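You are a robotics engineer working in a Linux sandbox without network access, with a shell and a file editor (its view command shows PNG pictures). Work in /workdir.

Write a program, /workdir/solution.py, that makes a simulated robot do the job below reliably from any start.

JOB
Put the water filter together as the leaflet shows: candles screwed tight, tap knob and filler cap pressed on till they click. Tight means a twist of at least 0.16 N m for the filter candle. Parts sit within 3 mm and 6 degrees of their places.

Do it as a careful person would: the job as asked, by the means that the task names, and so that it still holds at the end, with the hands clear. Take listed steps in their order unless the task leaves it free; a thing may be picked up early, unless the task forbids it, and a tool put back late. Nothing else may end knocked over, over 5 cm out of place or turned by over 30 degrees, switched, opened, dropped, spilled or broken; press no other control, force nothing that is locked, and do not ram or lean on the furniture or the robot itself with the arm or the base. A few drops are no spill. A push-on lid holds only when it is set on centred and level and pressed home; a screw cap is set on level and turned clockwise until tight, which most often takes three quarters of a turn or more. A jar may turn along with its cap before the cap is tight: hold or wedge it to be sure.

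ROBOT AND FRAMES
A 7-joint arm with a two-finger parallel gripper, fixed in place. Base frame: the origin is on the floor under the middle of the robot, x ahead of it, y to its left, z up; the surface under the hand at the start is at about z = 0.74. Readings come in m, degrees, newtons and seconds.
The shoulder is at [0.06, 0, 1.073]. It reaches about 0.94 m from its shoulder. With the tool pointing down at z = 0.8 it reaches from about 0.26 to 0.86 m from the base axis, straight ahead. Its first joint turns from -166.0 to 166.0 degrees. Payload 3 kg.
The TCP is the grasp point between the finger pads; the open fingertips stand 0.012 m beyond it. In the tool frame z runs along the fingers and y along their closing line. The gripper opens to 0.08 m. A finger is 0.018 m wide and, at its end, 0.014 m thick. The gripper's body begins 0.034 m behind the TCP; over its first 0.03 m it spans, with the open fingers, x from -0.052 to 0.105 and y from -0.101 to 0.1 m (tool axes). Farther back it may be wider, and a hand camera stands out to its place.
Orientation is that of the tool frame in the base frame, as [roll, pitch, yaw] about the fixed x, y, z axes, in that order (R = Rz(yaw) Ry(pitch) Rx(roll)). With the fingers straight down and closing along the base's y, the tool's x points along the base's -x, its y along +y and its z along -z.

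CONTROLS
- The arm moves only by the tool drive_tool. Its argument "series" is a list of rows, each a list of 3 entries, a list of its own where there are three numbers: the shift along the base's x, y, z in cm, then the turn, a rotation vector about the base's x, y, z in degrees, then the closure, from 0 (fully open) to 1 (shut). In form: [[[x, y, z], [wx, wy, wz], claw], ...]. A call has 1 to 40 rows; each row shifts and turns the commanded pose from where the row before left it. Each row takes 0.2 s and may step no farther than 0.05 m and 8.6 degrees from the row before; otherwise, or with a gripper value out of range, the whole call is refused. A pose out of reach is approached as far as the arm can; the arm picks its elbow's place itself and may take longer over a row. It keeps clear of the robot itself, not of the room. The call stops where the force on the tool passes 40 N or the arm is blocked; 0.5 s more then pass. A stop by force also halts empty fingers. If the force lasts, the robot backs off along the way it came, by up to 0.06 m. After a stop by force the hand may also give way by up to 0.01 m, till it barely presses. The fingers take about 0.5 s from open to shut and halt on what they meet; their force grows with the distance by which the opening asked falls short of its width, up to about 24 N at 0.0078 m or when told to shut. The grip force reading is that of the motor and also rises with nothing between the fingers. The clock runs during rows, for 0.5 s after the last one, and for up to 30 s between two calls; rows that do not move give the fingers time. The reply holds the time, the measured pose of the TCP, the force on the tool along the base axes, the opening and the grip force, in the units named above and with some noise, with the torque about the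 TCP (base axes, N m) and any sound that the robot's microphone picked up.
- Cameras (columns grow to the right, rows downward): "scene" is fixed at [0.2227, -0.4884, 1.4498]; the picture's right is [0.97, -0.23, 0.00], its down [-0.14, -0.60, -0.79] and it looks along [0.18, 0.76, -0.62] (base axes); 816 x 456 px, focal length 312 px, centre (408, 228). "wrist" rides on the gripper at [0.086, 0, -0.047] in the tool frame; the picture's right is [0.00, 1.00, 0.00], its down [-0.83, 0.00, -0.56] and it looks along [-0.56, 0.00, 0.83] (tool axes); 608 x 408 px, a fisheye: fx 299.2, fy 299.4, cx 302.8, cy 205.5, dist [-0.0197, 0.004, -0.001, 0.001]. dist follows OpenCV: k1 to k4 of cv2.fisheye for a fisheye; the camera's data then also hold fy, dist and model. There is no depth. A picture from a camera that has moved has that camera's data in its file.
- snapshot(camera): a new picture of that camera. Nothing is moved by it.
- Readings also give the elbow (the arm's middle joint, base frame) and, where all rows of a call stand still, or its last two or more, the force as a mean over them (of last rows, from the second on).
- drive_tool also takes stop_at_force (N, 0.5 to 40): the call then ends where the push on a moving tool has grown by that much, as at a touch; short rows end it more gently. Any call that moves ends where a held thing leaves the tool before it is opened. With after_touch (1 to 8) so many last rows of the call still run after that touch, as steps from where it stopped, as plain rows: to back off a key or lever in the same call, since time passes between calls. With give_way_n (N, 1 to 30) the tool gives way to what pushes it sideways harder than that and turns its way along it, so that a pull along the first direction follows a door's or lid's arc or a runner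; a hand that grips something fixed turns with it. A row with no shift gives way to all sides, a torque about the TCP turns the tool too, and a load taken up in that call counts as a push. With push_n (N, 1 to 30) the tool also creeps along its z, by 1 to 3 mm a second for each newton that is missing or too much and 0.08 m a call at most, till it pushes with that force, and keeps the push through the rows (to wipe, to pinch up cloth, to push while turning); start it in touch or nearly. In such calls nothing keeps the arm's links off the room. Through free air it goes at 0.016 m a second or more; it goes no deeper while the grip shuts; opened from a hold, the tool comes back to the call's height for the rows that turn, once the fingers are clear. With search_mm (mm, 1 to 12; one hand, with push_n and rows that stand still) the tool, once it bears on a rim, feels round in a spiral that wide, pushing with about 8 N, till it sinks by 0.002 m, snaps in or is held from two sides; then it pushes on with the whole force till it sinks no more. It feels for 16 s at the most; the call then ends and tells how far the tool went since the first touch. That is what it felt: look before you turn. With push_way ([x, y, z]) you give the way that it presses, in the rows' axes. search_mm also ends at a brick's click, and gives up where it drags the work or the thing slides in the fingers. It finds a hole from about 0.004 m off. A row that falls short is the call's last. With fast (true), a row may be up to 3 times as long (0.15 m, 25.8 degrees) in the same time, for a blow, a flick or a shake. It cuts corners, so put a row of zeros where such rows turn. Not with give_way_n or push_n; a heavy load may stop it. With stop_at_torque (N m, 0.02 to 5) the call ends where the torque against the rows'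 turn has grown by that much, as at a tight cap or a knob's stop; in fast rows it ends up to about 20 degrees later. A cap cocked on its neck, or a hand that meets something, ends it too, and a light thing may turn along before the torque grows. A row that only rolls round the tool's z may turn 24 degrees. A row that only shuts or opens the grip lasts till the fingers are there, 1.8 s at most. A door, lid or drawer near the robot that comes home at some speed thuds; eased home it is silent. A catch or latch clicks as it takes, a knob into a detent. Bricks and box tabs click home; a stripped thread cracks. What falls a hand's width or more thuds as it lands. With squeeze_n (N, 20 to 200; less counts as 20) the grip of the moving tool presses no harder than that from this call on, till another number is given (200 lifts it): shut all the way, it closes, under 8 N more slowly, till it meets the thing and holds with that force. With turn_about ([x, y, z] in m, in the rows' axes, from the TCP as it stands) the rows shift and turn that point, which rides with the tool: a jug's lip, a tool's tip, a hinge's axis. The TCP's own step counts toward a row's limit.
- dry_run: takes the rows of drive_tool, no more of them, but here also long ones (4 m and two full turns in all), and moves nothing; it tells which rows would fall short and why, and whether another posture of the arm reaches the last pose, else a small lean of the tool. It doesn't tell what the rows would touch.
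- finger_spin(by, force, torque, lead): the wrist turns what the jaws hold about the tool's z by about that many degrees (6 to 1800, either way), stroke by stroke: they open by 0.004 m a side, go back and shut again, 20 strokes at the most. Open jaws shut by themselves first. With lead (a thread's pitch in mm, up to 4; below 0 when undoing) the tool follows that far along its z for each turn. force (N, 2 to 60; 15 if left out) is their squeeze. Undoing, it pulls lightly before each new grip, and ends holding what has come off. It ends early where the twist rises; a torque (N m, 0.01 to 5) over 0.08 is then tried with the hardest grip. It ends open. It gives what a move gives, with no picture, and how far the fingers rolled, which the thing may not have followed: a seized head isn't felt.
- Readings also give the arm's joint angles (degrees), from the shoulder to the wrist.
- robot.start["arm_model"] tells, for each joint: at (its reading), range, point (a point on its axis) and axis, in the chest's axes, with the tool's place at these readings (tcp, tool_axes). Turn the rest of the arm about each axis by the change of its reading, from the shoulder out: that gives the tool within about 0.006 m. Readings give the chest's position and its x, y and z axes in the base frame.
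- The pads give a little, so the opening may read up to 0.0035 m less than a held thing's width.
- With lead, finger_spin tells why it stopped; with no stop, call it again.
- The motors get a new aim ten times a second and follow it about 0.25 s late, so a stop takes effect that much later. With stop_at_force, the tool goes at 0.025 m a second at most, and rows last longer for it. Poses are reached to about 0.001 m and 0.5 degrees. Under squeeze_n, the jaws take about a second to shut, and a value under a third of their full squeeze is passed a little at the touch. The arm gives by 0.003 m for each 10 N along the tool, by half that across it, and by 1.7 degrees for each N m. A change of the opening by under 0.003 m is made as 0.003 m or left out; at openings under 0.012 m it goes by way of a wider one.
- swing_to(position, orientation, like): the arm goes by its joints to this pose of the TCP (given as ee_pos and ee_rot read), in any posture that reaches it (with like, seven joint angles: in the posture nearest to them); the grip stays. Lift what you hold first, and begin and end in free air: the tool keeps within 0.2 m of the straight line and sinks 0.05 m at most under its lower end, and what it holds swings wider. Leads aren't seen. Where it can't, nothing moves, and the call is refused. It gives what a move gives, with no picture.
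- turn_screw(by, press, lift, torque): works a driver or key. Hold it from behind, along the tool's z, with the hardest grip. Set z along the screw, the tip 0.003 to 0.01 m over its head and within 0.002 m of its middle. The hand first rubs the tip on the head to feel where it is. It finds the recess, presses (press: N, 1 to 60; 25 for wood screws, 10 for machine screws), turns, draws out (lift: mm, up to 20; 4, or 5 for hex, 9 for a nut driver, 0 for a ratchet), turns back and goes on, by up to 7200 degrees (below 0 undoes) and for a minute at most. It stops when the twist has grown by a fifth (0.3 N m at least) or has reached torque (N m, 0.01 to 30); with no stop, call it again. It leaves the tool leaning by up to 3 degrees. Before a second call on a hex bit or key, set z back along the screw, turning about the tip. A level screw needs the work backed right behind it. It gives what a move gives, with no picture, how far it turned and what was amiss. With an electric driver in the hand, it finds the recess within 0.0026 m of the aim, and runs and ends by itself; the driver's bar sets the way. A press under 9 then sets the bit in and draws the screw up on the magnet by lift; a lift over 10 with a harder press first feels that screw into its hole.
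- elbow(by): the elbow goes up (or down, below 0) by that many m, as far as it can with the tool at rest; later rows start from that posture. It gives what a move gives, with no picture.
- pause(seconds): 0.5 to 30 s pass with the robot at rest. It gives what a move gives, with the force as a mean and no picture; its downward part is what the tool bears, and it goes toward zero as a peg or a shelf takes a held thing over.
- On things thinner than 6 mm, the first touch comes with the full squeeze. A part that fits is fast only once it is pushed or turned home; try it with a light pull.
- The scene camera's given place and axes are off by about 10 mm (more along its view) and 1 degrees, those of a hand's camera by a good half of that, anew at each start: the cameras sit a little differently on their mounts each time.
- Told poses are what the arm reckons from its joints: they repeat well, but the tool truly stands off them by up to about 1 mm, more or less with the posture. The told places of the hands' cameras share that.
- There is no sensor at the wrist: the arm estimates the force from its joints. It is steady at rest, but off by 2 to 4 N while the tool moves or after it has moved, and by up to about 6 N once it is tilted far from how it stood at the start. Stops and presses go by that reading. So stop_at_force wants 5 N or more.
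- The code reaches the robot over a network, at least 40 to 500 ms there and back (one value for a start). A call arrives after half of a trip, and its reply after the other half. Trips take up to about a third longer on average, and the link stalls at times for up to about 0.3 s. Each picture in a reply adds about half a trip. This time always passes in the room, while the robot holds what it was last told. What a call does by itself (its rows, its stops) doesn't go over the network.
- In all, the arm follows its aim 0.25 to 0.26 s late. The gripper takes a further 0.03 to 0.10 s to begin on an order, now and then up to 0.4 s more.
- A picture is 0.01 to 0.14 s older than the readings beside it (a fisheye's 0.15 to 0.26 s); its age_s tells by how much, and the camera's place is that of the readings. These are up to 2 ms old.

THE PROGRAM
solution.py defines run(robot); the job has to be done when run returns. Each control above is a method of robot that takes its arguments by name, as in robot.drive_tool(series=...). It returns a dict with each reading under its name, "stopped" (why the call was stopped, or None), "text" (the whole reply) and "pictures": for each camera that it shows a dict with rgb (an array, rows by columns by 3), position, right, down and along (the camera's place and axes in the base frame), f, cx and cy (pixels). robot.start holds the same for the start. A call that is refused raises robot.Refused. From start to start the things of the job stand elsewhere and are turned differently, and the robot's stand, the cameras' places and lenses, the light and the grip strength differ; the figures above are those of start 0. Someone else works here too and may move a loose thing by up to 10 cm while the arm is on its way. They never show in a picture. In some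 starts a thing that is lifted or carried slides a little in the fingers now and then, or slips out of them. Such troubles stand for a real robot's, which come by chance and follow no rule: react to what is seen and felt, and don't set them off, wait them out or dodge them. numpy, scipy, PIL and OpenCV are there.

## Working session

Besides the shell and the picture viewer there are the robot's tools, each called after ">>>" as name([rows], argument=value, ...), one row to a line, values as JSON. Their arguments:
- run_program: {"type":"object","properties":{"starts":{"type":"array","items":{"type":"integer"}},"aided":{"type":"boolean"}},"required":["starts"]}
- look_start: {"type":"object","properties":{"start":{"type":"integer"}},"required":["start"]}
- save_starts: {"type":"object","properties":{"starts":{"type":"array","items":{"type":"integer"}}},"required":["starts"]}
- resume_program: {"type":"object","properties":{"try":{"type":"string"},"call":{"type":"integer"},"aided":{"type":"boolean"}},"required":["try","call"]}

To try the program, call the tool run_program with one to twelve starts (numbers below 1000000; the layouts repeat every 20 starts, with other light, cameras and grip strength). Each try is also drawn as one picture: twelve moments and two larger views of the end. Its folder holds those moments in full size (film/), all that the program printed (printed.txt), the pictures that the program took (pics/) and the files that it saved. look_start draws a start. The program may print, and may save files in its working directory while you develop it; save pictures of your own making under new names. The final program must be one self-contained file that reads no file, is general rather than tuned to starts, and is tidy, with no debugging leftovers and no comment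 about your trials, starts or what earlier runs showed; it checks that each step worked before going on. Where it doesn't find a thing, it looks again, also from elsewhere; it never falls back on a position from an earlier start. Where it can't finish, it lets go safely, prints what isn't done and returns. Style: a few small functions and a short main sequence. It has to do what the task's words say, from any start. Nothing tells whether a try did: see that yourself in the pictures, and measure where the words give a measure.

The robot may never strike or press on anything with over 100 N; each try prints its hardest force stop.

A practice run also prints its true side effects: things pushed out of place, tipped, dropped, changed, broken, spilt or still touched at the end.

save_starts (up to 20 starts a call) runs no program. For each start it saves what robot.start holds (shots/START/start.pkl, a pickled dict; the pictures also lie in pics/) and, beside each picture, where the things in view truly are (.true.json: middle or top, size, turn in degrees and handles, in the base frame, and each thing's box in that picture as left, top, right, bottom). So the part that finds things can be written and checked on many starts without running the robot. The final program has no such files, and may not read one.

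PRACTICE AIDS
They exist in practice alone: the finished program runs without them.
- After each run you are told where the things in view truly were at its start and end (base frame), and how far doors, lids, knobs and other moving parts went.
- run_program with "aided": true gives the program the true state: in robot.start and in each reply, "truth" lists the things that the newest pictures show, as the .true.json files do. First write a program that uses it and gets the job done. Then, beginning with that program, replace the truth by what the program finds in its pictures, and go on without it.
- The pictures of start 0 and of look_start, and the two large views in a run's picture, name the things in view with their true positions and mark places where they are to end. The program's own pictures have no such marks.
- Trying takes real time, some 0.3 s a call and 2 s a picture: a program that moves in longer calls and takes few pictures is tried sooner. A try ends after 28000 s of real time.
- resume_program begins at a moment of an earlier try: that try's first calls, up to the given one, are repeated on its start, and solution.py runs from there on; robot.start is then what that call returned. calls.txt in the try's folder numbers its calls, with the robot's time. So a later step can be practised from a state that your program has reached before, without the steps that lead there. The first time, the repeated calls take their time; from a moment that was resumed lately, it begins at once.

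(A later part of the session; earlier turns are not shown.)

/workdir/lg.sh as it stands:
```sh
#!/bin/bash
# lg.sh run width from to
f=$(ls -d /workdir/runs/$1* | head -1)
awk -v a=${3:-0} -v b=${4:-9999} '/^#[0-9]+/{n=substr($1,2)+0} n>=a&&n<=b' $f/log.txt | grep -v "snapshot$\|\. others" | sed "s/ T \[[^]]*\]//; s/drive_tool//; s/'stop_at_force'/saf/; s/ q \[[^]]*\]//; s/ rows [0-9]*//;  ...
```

```bash
cd /workdir; ./lg.sh 020_start21 230 19 175 | grep -v "^#[0-9]* snapshot" | grep -E "\.|===" | grep -vE "drive_tool" | cut -c1-200
```

```text
#19 {} t54 p [0.5815, 0.3236, 0.9701] F [0.1, 1.4, -0.6] o80.2 
=== checkpoint 0 call 19 cpu 19
#20 {} t58 p [0.3436, 0.4154, 0.8664] F [-0.7, 1.8, -1.5] o14.4 
 . confirm rival 0.75 dish m0.75 S [-48.8 -219.5 0.] up [0. 0.] yaw -3.0 H [16.2 38.1 127.2] err [-0.6 0.2 -1.2] tilt 0
#22 {saf: 6} t65 p [0.3434, 0.4156, 0.7588] F [-0.4, 2.4, 0.1] o14.4 
#23 {saf: 6} t68 p [0.3423, 0.4151, 0.7586] F [1.2, 2.1, -0.6] o14.4 
 . confirm rival 0.66 dish m0.67 S [-49. -218.9 0.] up [0. 0.] yaw -2.3 H [-7.8 38.6 21.5] err [-0.4 0.7 -1.2] tilt 0
#25 {} t70 p [0.3423, 0.4151, 0.7587] F [1.1, 2.2, -0.4] o1.9 
#26 {} t71 p [0.3423, 0.4146, 0.7884] F [0.3, 2.4, -1.7] o1.9 
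 . load dish m0.75 S [-48.5 -220.3 29.8] up [-0.6 1.] yaw -3.4 H [-6.7 38.4 21.4] err [-1. -0.4 -0.4] tilt 0
#28 {} t76 p [0.4669, 0.4696, 0.7983] F [-0.5, 2.2, -0.6] o1.9 
 . load dish m0.67 S [-0.1 -95.3 40.1] up [-0.6 -0.] yaw -0.1 H [-6.6 38.4 21.4] err [-0.5 -0.3 -1.] tilt 1
 . base stand m0.69 S [-0.2 0.6 0.] up [-0. -0.] yaw -0.1 H [-91.3 38.3 81.7] err [-0.2 1.1 1.2] tilt 0
#30 {saf: 6} t79 p [0.4664, 0.4692, 0.7728] F [-0.1, 2.5, -0.6] o1.9 
#31 {saf: 6} t82 p [0.466, 0.4686, 0.7731] F [-0.3, 2.1, -0.6] o1.9 
 . load dish m0.72 S [0.1 -96.8 15.3] up [-0.2 -0.5] yaw -0.8 H [-6.4 38. 21.5] err [-0.4 -0.6 -0.8] tilt 1
 . base stand m0.65 S [-0.3 0.2 0.] up [-0. -0.] yaw -0.2 H [-97.7 38. 57.9] err [-0.5 1. 1.2] tilt 0
#33 {saf: 5} t83 p [0.4656, 0.4688, 0.7674] F [-1.8, 2.2, -0.3] o1.9  5: FORCE
 . in [-0.4 -0.5 2.7] dish m0.00 S [-0.5 -97.4 9.8] up [0.2 -0.] yaw -0.5 H [-6.4 38. 21.4] err [-1.1 -0.6 -1.4] tilt 1
#34 {} t84 p [0.4656, 0.4688, 0.7674] F [-1.2, 1.7, -1.2] o14.1 
#35 {} t86 p [0.4656, 0.4688, 0.8163] F [-0.5, 1.4, -2.3] o14.1 
 . seated [0.7 -1. 1.1] 0.5 dish m0.58 S [0.2 -98. 8.1] up [0.4 -0.4] yaw -0.8 H [4.6 36.2 70.8] err [-1.1 -1.5 -0.1] tilt 0
#37 {} t87 p [0.4657, 0.4687, 0.8176] F [0.0, 2.1, -2.7] o14.1 
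=== checkpoint 1 call 37 cpu 20
#38 {} t90 p [0.4359, 0.3754, 0.8659] F [-0.6, 3.1, -1.3] o79.4 
 . confirm rival 0.87 grid m0.87 S [80.7 -184.9 0.] up [0. 0.] yaw 12.5 H [16.1 -0.3 126.5] err [-0.7 0.1 -0.7] tilt 0
#40 {saf: 6} t97 p [0.4363, 0.3758, 0.7644] F [-0.7, 2.4, -0.8] o79.4 
#41 {saf: 6} t99 p [0.4353, 0.375, 0.7647] F [-0.1, 2.9, -0.5] o79.4 
 . confirm rival 0.42 grid m0.11 S [79.1 -183.6 0.] up [0. 0.] yaw 13.3 H [-7. 1. 27.9] err [53.2 -66.8 -0.7] tilt 0
#43 {} t101 p [0.4353, 0.375, 0.7648] F [-0.1, 2.8, -0.4] o79.4 
#44 {} t103 p [0.4353, 0.3748, 0.84] F [0.8, 2.7, -2.8] o79.4 
 . MISHAP grid m0.00 S [79.1 -183.6 0.] up [0. 0.] yaw 13.3 H [8.5 1.1 101.6] err [53.2 -66.8 -0.7] tilt 0
#45 {} t104 p [0.4354, 0.3747, 0.8399] F [0.8, 2.8, -2.8] o79.4 
#46 {} t110 p [0.4239, 0.3938, 0.9304] F [0.3, 1.6, -1.3] o79.4 
#48 {} t114 p [0.4383, 0.3697, 0.9302] F [-1.0, 2.9, 0.0] o79.4 
#50 {} t118 p [0.463, 0.3843, 0.9305] F [-1.3, 3.1, -3.0] o79.4 
 . found drip grid grid m0.82 S [-6.2 -174.8 -0.] up [-0. 0.] yaw 14.4 H [-90.6 -47. 191.7] err [-0.9 -0.2 -0.7] tilt 0
#52 {} t126 p [0.381, 0.4435, 0.8663] F [0.0, 3.4, -1.7] o79.4 
 . confirm rival 0.85 grid m0.85 S [-6.4 -174.6 0.] up [0. -0.] yaw 14.3 H [15.5 -0.1 127.] err [-0.9 0. -0.7] tilt 0
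#54 {saf: 6} t132 p [0.3795, 0.441, 0.7651] F [-1.5, 2.2, -0.5] o79.4 
 . confirm rival 0.64 grid m0.66 S [-6.1 -173. 0.] up [0. -0.] yaw 14.9 H [-9.9 -1. 29.] err [0.4 0.9 -0.7] tilt 0
#56 {saf: 6} t134 p [0.381, 0.4413, 0.7646] F [-1.2, 0.9, -1.5] o79.4 
 . confirm rival 0.72 grid m0.71 S [-7.1 -173.4 0.] up [0. -0.] yaw 14.3 H [-8.8 1. 28.2] err [-0.6 1.3 -0.7] tilt 0
#58 {} t136 p [0.381, 0.4412, 0.7645] F [-1.2, 0.9, -1.5] o71.4 
#59 {} t138 p [0.3806, 0.4411, 0.7942] F [-0.1, 1.4, -2.4] o71.4 
 . load grid m0.75 S [-6.2 -174.8 30.2] up [-0.1 0.3] yaw 14.8 H [-7.8 0.2 27.4] err [-0.9 -0.2 -0.4] tilt 0
#61 {} t142 p [0.4369, 0.4964, 0.8129] F [-0.4, 1.8, -0.2] o71.4 
 . load grid m0.78 S [-2. -95.3 49.] up [0.3 -0.1] yaw -1.0 H [-7.7 0.3 27.3] err [-0.7 -0.1 -0.6] tilt 0
 . base dish m0.58 S [0.1 -96.2 7.] up [-0. -0.] yaw 0.2 H [2.3 -2. 68.2] err [0.1 -0.2 -1.2] tilt 0
#63 {saf: 6} t145 p [0.4375, 0.4946, 0.7876] F [-1.1, 3.3, -1.5] o71.4 
#64 {saf: 6} t148 p [0.4382, 0.4937, 0.788] F [-0.2, 0.8, -0.9] o71.4 
#65 {saf: 6} t150 p [0.4381, 0.4944, 0.7874] F [-1.1, 2.1, 0.1] o71.4 
 . load grid m0.79 S [0.1 -95.7 23.5] up [-0.2 -0.2] yaw 0.5 H [-7.8 0.3 27.4] err [-0.6 0.2 -1.1] tilt 0
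 . base dish m0.40 S [0.2 -96.4 7.] up [-0. -0.] yaw 0.4 H [-3.5 0.2 43.4] err [0. -0.4 -1.2] tilt 0
#67 {saf: 5} t152 p [0.4376, 0.4943, 0.7752] F [0.5, 1.1, 0.4] o71.4  6: FORCE
 . in [-0.2 0.5 0.8] grid m0.00 S [-0.3 -96.2 11.3] up [0.2 -0.] yaw 0.5 H [-7.8 0.2 27.4] err [-0.2 0.1 -0.4] tilt 0
#68 {} t154 p [0.4376, 0.4943, 0.7752] F [0.6, 1.0, -0.6] o80.2 
#69 {} t156 p [0.4375, 0.4948, 0.8252] F [-0.3, 1.2, -2.5] o80.2 
 . seated [-0.5 0.6 0.9] 0.2 grid m0.80 S [-0.3 -95.9 11.4] up [-0.2 -0.1] yaw 0.4 H [2.8 -0.4 76.2] err [-1. 0.4 -0.3] tilt 0
#71 {} t157 p [0.4375, 0.4947, 0.8251] F [-0.3, 1.2, -2.4] o80.2 
=== checkpoint 2 call 71 cpu 25
#72 {} t161 p [0.1869, 0.6862, 0.8976] F [-0.9, 1.9, -1.2] o26.6 
 . confirm rival 0.82 tank m0.83 S [-301.1 -106.3 0.] up [0. -0.] yaw -14.9 H [-0.1 -46.1 158.9] err [-0.9 -0.3 -1.2] tilt 0
#74 {saf: 6} t167 p [0.1867, 0.6866, 0.8223] F [0.4, 2.1, 0.7] o26.6 
 . confirm rival 0.11 tank m0.67 S [-301.5 -106.2 0.] up [0. -0.] yaw -15.0 H [-0. -46.2 83.6] err [-1.2 0.1 -1.2] tilt 0
#76 {} t169 p [0.1867, 0.6866, 0.8223] F [-0.4, 0.8, 3.5] o3.0 
#77 {} t171 p [0.1867, 0.6863, 0.8521] F [-1.7, 0.3, -4.2] o3.0 
 . load tank m0.70 S [-301.2 -106.8 30.1] up [-0.3 0.2] yaw -14.8 H [0.2 -46. 83.2] err [-1.4 -0.4 -1.1] tilt 0
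#79 {} t176 p [0.4828, 0.5398, 0.941] F [-1.0, 2.3, -3.2] o3.0 
 . load tank m0.70 S [0.5 0.5 119.1] up [-0.5 0.1] yaw -0.1 H [0.5 -46. 83.1] err [-0.7 0.3 -1.] tilt 0
 . base stand m0.66 S [-0.2 -0.6 -0.] up [-0. -0.] yaw 0.6 H [-0.4 -45. 202.2] err [-0.6 -0. 1.2] tilt 0
#81 {saf: 6} t179 p [0.4822, 0.5378, 0.9158] F [-0.1, 1.4, -3.0] o3.0 
#82 {saf: 6} t181 p [0.4823, 0.5388, 0.915] F [0.1, 1.3, -2.7] o3.0 
#83 {saf: 6} t184 p [0.4817, 0.5381, 0.9159] F [-0.6, 1.7, -2.6] o3.0 
#84 {saf: 6} t186 p [0.4822, 0.5384, 0.9158] F [-0.2, 2.4, -2.8] o3.0 
 . load tank m0.74 S [0.1 -0.9 93.9] up [-0.2 0.1] yaw 0.5 H [0.5 -46.2 83.] err [-0.5 0.1 -1.2] tilt 0
 . base stand m0.70 S [0.1 -0.4 0.] up [-0. -0.] yaw 0.2 H [1. -46.9 176.9] err [-0.5 0.1 1.2] tilt 0
#86 {saf: 5} t188 p [0.4827, 0.5387, 0.9069] F [-1.0, 0.7, -2.2] o3.0  5: FORCE
 . in [0.2 -0. 1.1] tank m0.00 S [-0.1 0. 85.3] up [0. -0.2] yaw 0.5 H [0.3 -46.3 82.9] err [-1. -0.4 -0.] tilt 0
#87 {} t190 p [0.4827, 0.5387, 0.907] F [-1.5, 0.7, 0.9] o14.8 
#88 {} t192 p [0.4828, 0.5399, 0.9568] F [0.1, 1.3, -1.0] o14.8 
 . seated [-0.3 0.5 0.4] 0.2 tank m0.83 S [-0.2 0.1 84.4] up [-0.1 -0.1] yaw 0.4 H [1.3 -45.4 133.7] err [-0.1 -0.1 -0.8] tilt 0
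#90 {} t193 p [0.4828, 0.5399, 0.9567] F [0.0, 1.3, -1.0] o14.8 
=== checkpoint 3 call 90 cpu 27
#91 {} t201 p [0.6481, 0.167, 0.8427] F [-1.4, 1.6, 0.4] o44.8 
 . confirm rival 0.61 knob m0.59 S [382.4 -191. 0.] up [0. 0.] yaw -0.0 H [12. 1.6 103.2] err [0.5 0.5 -1.1] tilt 0
#93 {saf: 6} t206 p [0.65, 0.1669, 0.7579] F [-1.4, 0.3, 0.6] o44.8 
#94 {saf: 6} t209 p [0.6499, 0.1673, 0.7587] F [-0.6, 1.8, -0.3] o44.8 
 . confirm rival 0.50 knob m0.50 S [383.7 -192.4 0.] up [0. 0.] yaw -0.0 H [0.2 -1.1 20.] err [0.4 -1.4 -1.1] tilt 0
#96 {saf: 6} t211 p [0.6492, 0.1659, 0.7585] F [-0.3, 1.5, 0.2] o44.8 
 . confirm rival 0.54 knob m0.51 S [383. -192.1 0.] up [0. 0.] yaw -0.0 H [1.8 0.4 19.6] err [0.1 -0.6 -1.1] tilt 0
#98 {} t212 p [0.6491, 0.1659, 0.7584] F [-0.3, 1.5, 0.2] o25.1 
#99 {} t214 p [0.6491, 0.1658, 0.7887] F [-1.2, 2.4, -2.0] o25.1 
 . load knob m0.60 S [383. -192.4 30.8] up [-0.9 -0.8] yaw -0.1 H [1.6 0.3 19.] err [-0.3 0.1 -1.4] tilt 0
#101 {} t220 p [0.4458, 0.5007, 0.9162] F [-0.4, 0.5, -1.3] o25.1 
 . load knob m0.62 S [1.3 -98.7 158.2] up [-0.5 0.5] yaw 110.6 H [1.7 0.3 19.1] err [-0.8 0.3 -1.] tilt 1
 . base tank m0.70 S [-0.5 0.3 84.] up [-0. 0.] yaw 0.5 H [-86.1 -14.9 104.9] err [-0.1 0.2 -1.2] tilt 0
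#103 {saf: 6} t223 p [0.4464, 0.5024, 0.8926] F [-0.9, 2.7, 0.0] o25.1 
#104 {saf: 6} t226 p [0.4468, 0.5024, 0.8921] F [-0.5, 2.3, -1.0] o25.1 
 . load knob m0.68 S [0.7 -96.8 134.] up [-0.1 0.2] yaw 110.3 H [1.9 0.3 19.1] err [0.1 0.1 -1.1] tilt 1
 . base tank m0.50 S [-0.2 1. 84.] up [-0. 0.] yaw 0.4 H [-87. -15.9 81.6] err [0.6 0.6 -1.2] tilt 0
#106 {saf: 6} t227 p [0.4469, 0.5031, 0.892] F [-0.3, 2.7, -1.1] o25.1 
 . load knob m0.64 S [0.4 -96.4 134.] up [-0.6 -0.2] yaw 110.3 H [2. 0.2 19.1] err [-0.9 -0.4 -1.2] tilt 1
 . base tank m0.62 S [-0.6 -0.2 84.] up [-0. 0.] yaw 0.6 H [-85.3 -15.7 81.3] err [-0.4 -0.1 -1.2] tilt 0
#108 {saf: 6} t229 p [0.4469, 0.5028, 0.8915] F [-1.1, 0.9, -1.3] o25.1 
#109 {saf: 6} t232 p [0.4468, 0.5023, 0.892] F [0.0, 1.4, -1.0] o25.1 
 . load knob m0.62 S [0.7 -97.2 134.1] up [0.1 -0.3] yaw 110.8 H [2.2 0.1 18.9] err [-1.2 -0.4 -1.] tilt 0
 . base tank m0.57 S [-0.7 0.3 84.] up [-0. 0.] yaw 0.6 H [-86.3 -17.1 81.4] err [-0.1 0.4 -1.2] tilt 0
#111 {saf: 5} t234 p [0.4467, 0.5027, 0.8817] F [1.4, 2.1, 0.0] o25.1 
 . in [-0.3 -0.3 -0.7] knob m0.00 S [0.4 -97.2 123.8] up [-0.1 0.1] yaw 110.3 H [2.2 0.1 18.9] err [-0.4 -0. -0.3] tilt 1
#112 {} t235 p [0.4468, 0.5027, 0.8818] F [1.4, 2.1, -0.1] o37.2 
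#113 {} t237 p [0.4469, 0.5029, 0.9313] F [0.4, 1.9, -1.9] o37.2 
 . seated [0.1 -1.5 2.2] 0.3 knob m0.60 S [0.5 -98.2 124.2] up [-0.1 0.3] yaw 0.6 H [9.7 0.1 67.6] err [-1. -0.8 0.] tilt 0
#115 {} t242 p [0.4817, 0.5369, 0.9096] F [-0.2, 1.5, -0.4] o80.2 
#116 {saf: 6} t245 p [0.4817, 0.539, 0.8964] F [0.6, 1.2, 0.4] o80.2 
#117 {saf: 16} t246 p [0.4816, 0.5404, 0.892] F [-2.2, 0.9, 2.6] o80.2 heard: snap| 5: FORCE
#118 {} t247 p [0.4808, 0.5382, 0.8916] F [-0.9, 2.3, 0.7] o79.8 
#119 {} t251 p [0.4812, 0.5383, 0.9413] F [-0.3, 1.5, -2.4] o80.2 
#120 {} t251 p [0.4812, 0.5383, 0.9412] F [-0.2, 1.5, -2.4] o80.2 
=== checkpoint 4 call 120 cpu 28
#121 {} t255 p [0.2685, 0.5259, 0.8854] F [-1.8, 2.1, -0.2] o34.6 
 . confirm rival 0.69 cartridge m0.69 S [-143.1 -205.4 0.] up [-0. 0.] yaw -0.0 H [-2.5 -0.7 146.6] err [-0.4 -0.1 -0.7] tilt 0
#123 {saf: 6} t260 p [0.2683, 0.5279, 0.812] F [-0.4, 0.6, 0.1] o34.6 
 . confirm rival 0.80 cartridge m0.80 S [-143.7 -205.2 0.] up [-0. 0.] yaw -0.0 H [-0.9 -0.2 73.2] err [-0.7 0.4 -0.7] tilt 0
#125 {} t262 p [0.2684, 0.5279, 0.812] F [-0.3, 0.6, 0.1] o14.8 
#126 {} t264 p [0.2687, 0.5281, 0.842] F [-0.4, 0.5, -3.4] o14.8 
 . load cartridge m0.85 S [-142.9 -205.4 30.7] up [-0.2 -0.] yaw 0.1 H [-0. 0.1 72.5] err [-0.4 -0.2 -0.] tilt 0
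#128 {} t269 p [0.5146, 0.5707, 0.9348] F [-0.6, 1.3, -2.0] o14.8 
 . load cartridge m0.86 S [0.8 -1.6 123.4] up [-0.2 0.1] yaw -19.0 H [-0.1 0.2 72.5] err [-0.7 -0.6 -0.2] tilt 0
 . base tank m0.68 S [0.1 -0.3 84.] up [-0. 0.] yaw 0.4 H [-1.7 -0.3 112.] err [-1.1 0.4 -1.2] tilt 0
#130 {saf: 6} t272 p [0.5152, 0.5717, 0.9112] F [-1.1, 0.7, -0.6] o14.8 
 . load cartridge m0.80 S [0.6 -0.6 99.8] up [-0.4 0.2] yaw -19.5 H [0. 0.2 72.6] err [-1. -0.6 -0.9] tilt 0
 . base tank m0.60 S [0.1 -0.2 84.] up [-0. 0.] yaw 0.4 H [-0.7 0.2 88.4] err [-1. 0.5 -1.2] tilt 0
#132 {saf: 5} t274 p [0.5156, 0.5723, 0.9] F [-1.8, 2.1, -1.8] o14.8  7: FORCE
 . in [0.3 0.4 0.9] cartridge m0.00 S [0.1 0.4 88.6] up [-0.1 -0.] yaw -19.8 H [-0. 0.1 72.6] err [-0.7 0.2 -1.1] tilt 0
#133 {} t276 p [0.5156, 0.5723, 0.8999] F [-1.8, 2.2, -2.2] o26.6 
#134 {} t278 p [0.5157, 0.5728, 0.95] F [0.8, 1.0, -1.5] o26.6 
 . seated [0.8 0.4 1.1] 0.5 cartridge m0.69 S [0.9 0.3 88.8] up [-0.5 -0.1] yaw 0.4 H [1.1 -0.3 122.4] err [-0.4 -0.3 0.1] tilt 0
#136 {} t279 p [0.5157, 0.5727, 0.9499] F [0.7, 1.0, -1.6] o26.6 
=== checkpoint 5 call 136 cpu 29
#137 {} t283 p [0.301, 0.7986, 0.8756] F [-1.3, 1.7, -0.1] o30.8 
 . confirm rival 0.81 tank m0.81 S [-303.6 55.9 0.] up [0. -0.] yaw -15.1 H [14.4 -17.9 143.] err [-1.1 1.1 -1.2] tilt 0
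#139 {saf: 6} t288 p [0.3003, 0.802, 0.8003] F [-0.2, 2.5, -2.0] o30.8 
 . confirm rival 0.62 tank m0.73 S [-303.7 56.2 0.] up [0. -0.] yaw -15.1 H [8.5 -32.4 69.5] err [-1. 1.4 -1.2] tilt 0
#141 {} t291 p [0.3005, 0.8021, 0.8006] F [0.4, 1.4, -2.7] o3.0 
#142 {} t293 p [0.3004, 0.8024, 0.8309] F [0.6, 2.6, -4.7] o3.0 
 . load tank m0.72 S [-301.8 68.1 41.7] up [-2.7 -11.7] yaw -14.7 H [6.3 -46.4 61.2] err [-1.1 1.2 -0.3] tilt 12
#144 {} t298 p [0.485, 0.5362, 1.0117] F [-0.5, 2.2, -3.5] o3.0 
 . load tank m0.74 S [3. -0.4 211.5] up [-0.6 0.2] yaw 0.3 H [6.5 -46.2 61.] err [-1.3 -0. -0.7] tilt 1
 . base tank m0.73 S [-0.3 -0. 84.] up [-0. 0.] yaw 0.7 H [18.3 -46.9 187.9] err [-1. 0.8 -1.2] tilt 0
#146 {saf: 6} t301 p [0.4837, 0.5382, 0.9865] F [0.2, 2.3, -3.2] o3.0 
#147 {saf: 6} t304 p [0.4827, 0.5385, 0.9859] F [-0.5, 2.0, -3.1] o3.0 
#148 {saf: 6} t307 p [0.4836, 0.5379, 0.9858] F [-1.4, 1.8, -3.0] o3.0 
 . load tank m0.72 S [0. 0. 185.8] up [-0.1 -0.] yaw 0.8 H [6.6 -46.2 60.9] err [-1. 0. -0.4] tilt 0
 . base tank m0.89 S [-0.6 -0.4 84.] up [-0. 0.] yaw 1.0 H [18.7 -45.6 162.] err [-1.4 0.6 -1.2] tilt 0
#150 {saf: 5} t309 p [0.4832, 0.5379, 0.9725] F [-0.6, 0.4, -2.3] o3.0  6: FORCE
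 . in [0.1 0.1 0.5] tank m0.00 S [-0.3 -0.1 172.6] up [-0. -0.1] yaw 0.8 H [6.5 -46.4 60.8] err [-0.4 0.1 -0.6] tilt 0
#151 {} t311 p [0.483, 0.5381, 0.9715] F [-0.7, 0.7, 0.3] o14.8 
#152 {} t313 p [0.4835, 0.5378, 1.0216] F [0.2, -0.1, -1.5] o14.8 
 . seated [-0.1 0.5 0.1] 0.3 tank m0.88 S [-0.7 0. 172.2] up [0.1 -0.3] yaw 0.8 H [12. -46.3 110.1] err [-0.5 0.3 -1.] tilt 0
#154 {} t314 p [0.4834, 0.5378, 1.0215] F [0.2, -0.2, -1.5] o14.8 
=== checkpoint 6 call 154 cpu 31
#155 {} t320 p [0.5343, 0.3408, 0.8393] F [-0.5, 1.9, -1.2] o50.9 
 . confirm rival 0.97 washer m0.97 S [175.3 -149.4 0.] up [0. 0.] yaw -0.0 H [-2.2 1.5 100.4] err [-0.6 0.4 -1.2] tilt 0
#157 {saf: 6} t325 p [0.5328, 0.3426, 0.7569] F [-0.5, 0.7, 0.1] o50.9 
 . confirm rival 0.85 washer m0.85 S [174.7 -149.1 0.] up [0. 0.] yaw -0.0 H [-0.5 -0.3 18.1] err [-0.8 1. -1.2] tilt 0
#159 {} t327 p [0.5328, 0.3426, 0.7569] F [-0.7, 0.5, -0.5] o30.4 
#160 {} t329 p [0.5321, 0.343, 0.7863] F [-0.7, 1.7, -1.7] o30.4 
 . load washer m0.85 S [173.2 -148.9 30.2] up [-1.5 -0.3] yaw -0.0 H [-1.2 0.1 17.3] err [-0.8 1.3 -2.] tilt 2
#162 {} t334 p [0.4712, 0.6119, 0.9815] F [-0.8, 1.5, -0.3] o30.4 
 . load washer m0.82 S [-60. -0.9 224.9] up [-1. -0.2] yaw -19.2 H [-2.1 0. 17.8] err [-0.1 1.8 -2.3] tilt 0
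 . base tank m0.78 S [-1.2 0.4 172.] up [-0. -0.] yaw 1.0 H [7.5 -59.2 69.4] err [-0.5 1.1 -1.2] tilt 0
#164 {saf: 6} t336 p [0.4717, 0.6115, 0.9693] F [0.4, 0.2, -1.4] o30.4  6: FORCE
 . load washer m0.00 S [-59.7 -0.9 212.6] up [-0.6 -0.2] yaw -19.2 H [-2. 0.2 17.9] err [0.1 2.6 -2.6] tilt 0
 . load washer m0.00 S [-61.7 7.3 210.1] up [-2. 7.8] yaw -18.6 H [-10.4 0.5 20.4] err [4.8 10.2 -5.1] tilt 0
 . MISHAP washer m0.00 S [-61.7 7.3 210.1] up [-2. 7.8] yaw -18.6 H [-10.4 0.5 20.4] err [4.8 10.2 -5.1] tilt 0
#166 {} t338 p [0.4721, 0.6111, 0.9701] F [2.3, 0.4, -1.7] o79.4 
#167 {} t342 p [0.4559, 0.6227, 1.0309] F [0.3, 1.5, -1.8] o80.2 
#169 {} t347 p [0.4745, 0.6019, 1.0307] F [-0.1, 1.4, -0.1] o80.2 
#171 {} t352 p [0.4955, 0.6197, 1.0301] F [-1.1, 1.6, -1.3] o80.2 
#172 elbow {'by': 0.2} t353 p [0.4954, 0.6199, 1.0304] F [-0.9, 1.0, -0.7] o80.2 OOR: row 1
#173 {} t354 p [0.4955, 0.6198, 1.0301] F [-0.9, 1.0, -0.7] o80.2 
 . found sealing washer
#175 {} t360 p [0.373, 0.6578, 1.0294] F [0.1, 2.3, -0.1] o80.2 
```

```bash
cd /workdir; ls runs; grep -n "def release" -A8 dev/e_job_old.py; grep -n "jaws" dev/e_job_old.py; ./lg.sh 014 200 | head -70
```

```text
002_start1
003_start0
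004_start4
005_start5
006_start9
007_start101
007_start102
007_start107
007_start108
007_start111
007_start114
007_start116
007_start119
008_start0
009_start0
010_start0
011_start0
012_start0
013_start0
014_start0
015_start0
016_start0
017_start0
018_start0
019_start0
020_start21
020_start22
90:        self.arm.jaws(0)
130:        self.arm.jaws(self.arm.opening + 0.012)
147:        self.arm.jaws(self.arm.opening + 0.012)
#144 {} t331 p [0.5504, 0.3553, 0.831] F [1.0, -0.5, -1.1] o51.0 
 . hover washer m0.95 S [175.4 -126.3 -0.] up [0. -0.] yaw -0.1 H [-1.5 1.9 91.2] err [-0.6 -0.2 -0.2] tilt 0
#146 {saf: 6} t336 p [0.5486, 0.3582, 0.7578] F [1.3, -0.7, -0.2] o51.0 
#147 {saf: 6} t339 p [0.5498, 0.3581, 0.7573] F [-0.1, 0.1, -1.4] o51.0 
 . near washer m0.85 S [175.2 -125.9 -0.] up [0. -0.] yaw -0.1 H [-0. 0.3 17.5] err [-0.5 0.3 -0.2] tilt 0
 . near free washer m0.85 S [175.2 -126.3 0.2] up [0.3 0.9] yaw -0.1 H [0.4 0.3 17.3] err [-0.7 0. 0.] tilt 0
#149 {} t342 p [0.55, 0.3578, 0.7572] F [-0.2, -0.9, -1.2] o31.2 
ff 2.6
 . before washer m0.21 S [175.9 -125.9 -0.] up [0. -0.] yaw -0.1 H [-0. 0. 17.4] err [-1. 0.8 -1.2] tilt 1
 . gripped washer m0.81 S [176.4 -123.6 0.] up [0. -0.] yaw -0.1 H [-2.3 -0.5 17.4] err [1. 2.1 -1.2] tilt 1
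#151 {} t344 p [0.55, 0.3579, 0.787] F [-0.7, -0.9, -1.5] o31.2 
#152 {} t350 p [0.4725, 0.613, 0.9707] F [1.2, -0.4, -1.6] o31.2 
 . carried washer m0.09 S [-58.5 -1.1 213.7] up [-0.1 0.4] yaw 59.5 H [1.1 0. 17.2] err [-0.3 -1.1 -1.5] tilt 1
 . free washer m0.90 S [-59.8 -0.3 214.3] up [-0.7 0.7] yaw 59.4 H [-0.4 -0.1 16.6] err [-0.6 0.4 -1.] tilt 1
 . base1 tank m0.57 S [-0.2 0.3 171.5] up [0. 0.] yaw -0.1 H [50.4 -30.9 59.6] err [-1.1 -0.4 -0.7] tilt 0
#154 {saf: 6} t354 p [0.4726, 0.6141, 0.955] F [0.4, 0.5, 0.3] o31.2 
 . in [0.4 -1.3 0.4] washer m0.00 S [-59. -0.2 197.9] up [-0.1 0.5] yaw 59.5 H [1.2 -0.1 17.3] err [-1. -1.1 -1.3] tilt 1
#156 {} t356 p [0.4725, 0.614, 0.955] F [0.0, 1.5, -0.9] o37.2 
#158 {} t359 p [0.4723, 0.6137, 0.9847] F [0.9, 0.4, -1.3] o37.2 
 . seat free washer m0.81 S [-59.5 -0.1 175.9] up [0.7 -0.1] yaw -0.1 H [0.6 -0.3 69.] err [-0.3 -0.8 -0.3] tilt 0
#160 {} t366 p [0.6045, 0.3086, 0.8314] F [1.4, -0.4, -0.4] o51.2 
 . hover washer m0.93 S [248.4 -121.7 -0.] up [0. -0.] yaw -0.1 H [-0.8 -1.6 91.6] err [-0.7 -0.6 -0.2] tilt 0
#162 {saf: 6} t371 p [0.6051, 0.31, 0.7566] F [-0.7, 0.2, -0.9] o51.2 
#163 {saf: 6} t374 p [0.6045, 0.3093, 0.7567] F [0.0, 0.6, -1.5] o51.2 
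 . near washer m0.81 S [248.3 -121.8 -0.] up [0. -0.] yaw -0.1 H [-0.3 -0.1 16.9] err [-0.9 -0.6 -0.2] tilt 0
 . near free washer m0.84 S [248.8 -121.5 0.3] up [-0.6 -0.1] yaw -0.1 H [0.2 -0.1 16.6] err [-0.4 -0.6 0.1] tilt 0
#165 {} t376 p [0.6045, 0.3093, 0.7566] F [0.1, 0.9, -1.9] o30.4 
ff 2.2
 . before washer m0.26 S [248.4 -121.9 -0.] up [0. -0.] yaw -0.1 H [-0.3 0. 16.8] err [-0.9 0.3 -1.2] tilt 1
 . gripped washer m0.72 S [247.5 -123.8 -0.] up [0. 0.] yaw -0.1 H [-2.2 0.9 16.8] err [-2.9 -0.3 -1.2] tilt 1
#167 {} t379 p [0.604, 0.3094, 0.7868] F [0.0, -0.2, -1.4] o30.4 
#168 {} t386 p [0.5155, 0.5711, 0.9702] F [0.3, -0.2, 0.9] o30.4 
 . carried washer m0.07 S [1. -0.1 213.9] up [0.1 0.8] yaw -70.4 H [0.7 0. 16.5] err [-0.5 -1.6 -1.3] tilt 0
 . free washer m0.88 S [-0.3 0.7 214.5] up [-0.3 0.7] yaw -70.4 H [-1. -0. 15.9] err [-0.9 0. -0.7] tilt 0
 . base1 tank m0.57 S [-0.2 0.4 171.5] up [-0. -0.] yaw 0.0 H [-0.7 -0.4 58.9] err [-1. -0.3 -0.7] tilt 0
#170 {saf: 6} t389 p [0.5153, 0.5711, 0.9538] F [0.5, -0.3, 0.3] o30.4 
#171 {saf: 6} t392 p [0.5151, 0.5713, 0.9544] F [0.8, -1.8, -0.7] o30.4 
 . in [0.4 -1.2 0.6] washer m0.00 S [1. -0.1 198.1] up [-0.1 0.1] yaw -70.4 H [1. -0.1 16.5] err [-0.6 -1.6 -1.1] tilt 1
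#173 {} t394 p [0.5151, 0.5713, 0.9545] F [0.9, -1.8, -0.5] o36.4 
#175 {} t397 p [0.5151, 0.5713, 0.984] F [1.7, -0.8, -1.6] o36.4 
 . seat free washer m0.77 S [0.7 0.2 176.] up [0.8 -0.3] yaw 0.0 H [0.7 -0.3 68.2] err [-0.5 -1.1 -0.2] tilt 0
#177 {} t404 p [0.6424, 0.2684, 0.8307] F [0.4, -0.5, -0.6] o51.4 
 . hover washer m0.96 S [303. -122.8 -0.] up [0. -0.] yaw -0.1 H [-1.1 0.6 90.9] err [-0.9 0.1 -0.2] tilt 0
#179 {saf: 6} t410 p [0.6423, 0.2699, 0.7575] F [0.4, -0.1, 0.0] o51.4 
 . near washer m0.89 S [303.1 -122.2 -0.] up [0. -0.] yaw -0.1 H [-0.4 0.3 17.7] err [-0.5 0.4 -0.2] tilt 0
 . near free washer m0.85 S [303. -122.4 0.1] up [0.3 0.7] yaw -0.1 H [-0.2 0.3 17.6] err [-0.6 0.3 -0.1] tilt 0
#181 {} t412 p [0.6423, 0.27, 0.7575] F [0.4, 0.1, -0.3] o27.7 | 2: the held thing left the tool; the commanded pose is now the measured one
ff 17.5
 . before washer m0.40 S [303.3 -122.3 -0.] up [0. -0.] yaw -0.1 H [-0.3 -0. 17.7] err [-0.4 0.2 -1.2] tilt 1
 . gripped washer m0.63 S [303.5 -120.8 -0.] up [0. 0.] yaw -0.1 H [-1.8 0.1 17.7] err [0.8 1.1 -1.2] tilt 1
#183 {} t414 p [0.6425, 0.2703, 0.7877] F [-0.5, -0.4, -1.0] o27.6 
#184 {} t420 p [0.5574, 0.5286, 0.9706] F [-0.2, 0.2, -0.4] o27.6 
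 . carried washer m0.16 S [60.4 0.8 213.8] up [0.3 -0.6] yaw -50.4 H [-0.5 0.4 17.1] err [0. -0. -0.5] tilt 2
 . free washer m0.74 S [62. 1.1 213.7] up [1. -0.9] yaw -50.4 H [-2. -0.1 17.1] err [1.4 -1. -0.5] tilt 2
 . base1 tank m0.48 S [0.2 1.2 171.5] up [-0. -0.] yaw 0.1 H [51.9 30. 59.5] err [-0.2 -0. -0.7] tilt 0
#186 {saf: 6} t424 p [0.5572, 0.5296, 0.9553] F [0.0, -0.3, -0.6] o27.6 
#187 {saf: 6} t426 p [0.5571, 0.5295, 0.9547] F [-0.5, -0.2, -0.5] o27.6 
#188 {saf: 6} t429 p [0.5571, 0.5297, 0.955] F [0.1, -0.2, -0.5] o27.6 
 . in [-0.6 0.6 0.2] washer m0.00 S [59.3 1.3 197.7] up [0.1 -0.1] yaw -50.4 H [-0.4 0.5 17.5] err [-0.3 0.1 -0.5] tilt 1
#190 {} t432 p [0.5571, 0.5297, 0.9551] F [0.1, -0.4, -0.3] o33.6 
#192 {} t434 p [0.5571, 0.53, 0.9855] F [0.6, -0.4, -1.7] o33.6 
 . seat free washer m0.89 S [60.1 0.4 175.9] up [-0.5 -0.2] yaw 0.1 H [-0.5 -0.9 69.8] err [-0.5 0. -0.3] tilt 0
#194 {} t436 p [0.5571, 0.5299, 0.9853] F [0.7, -0.4, -1.7] o33.6 
=== checkpoint 9 call 194 cpu 4
```

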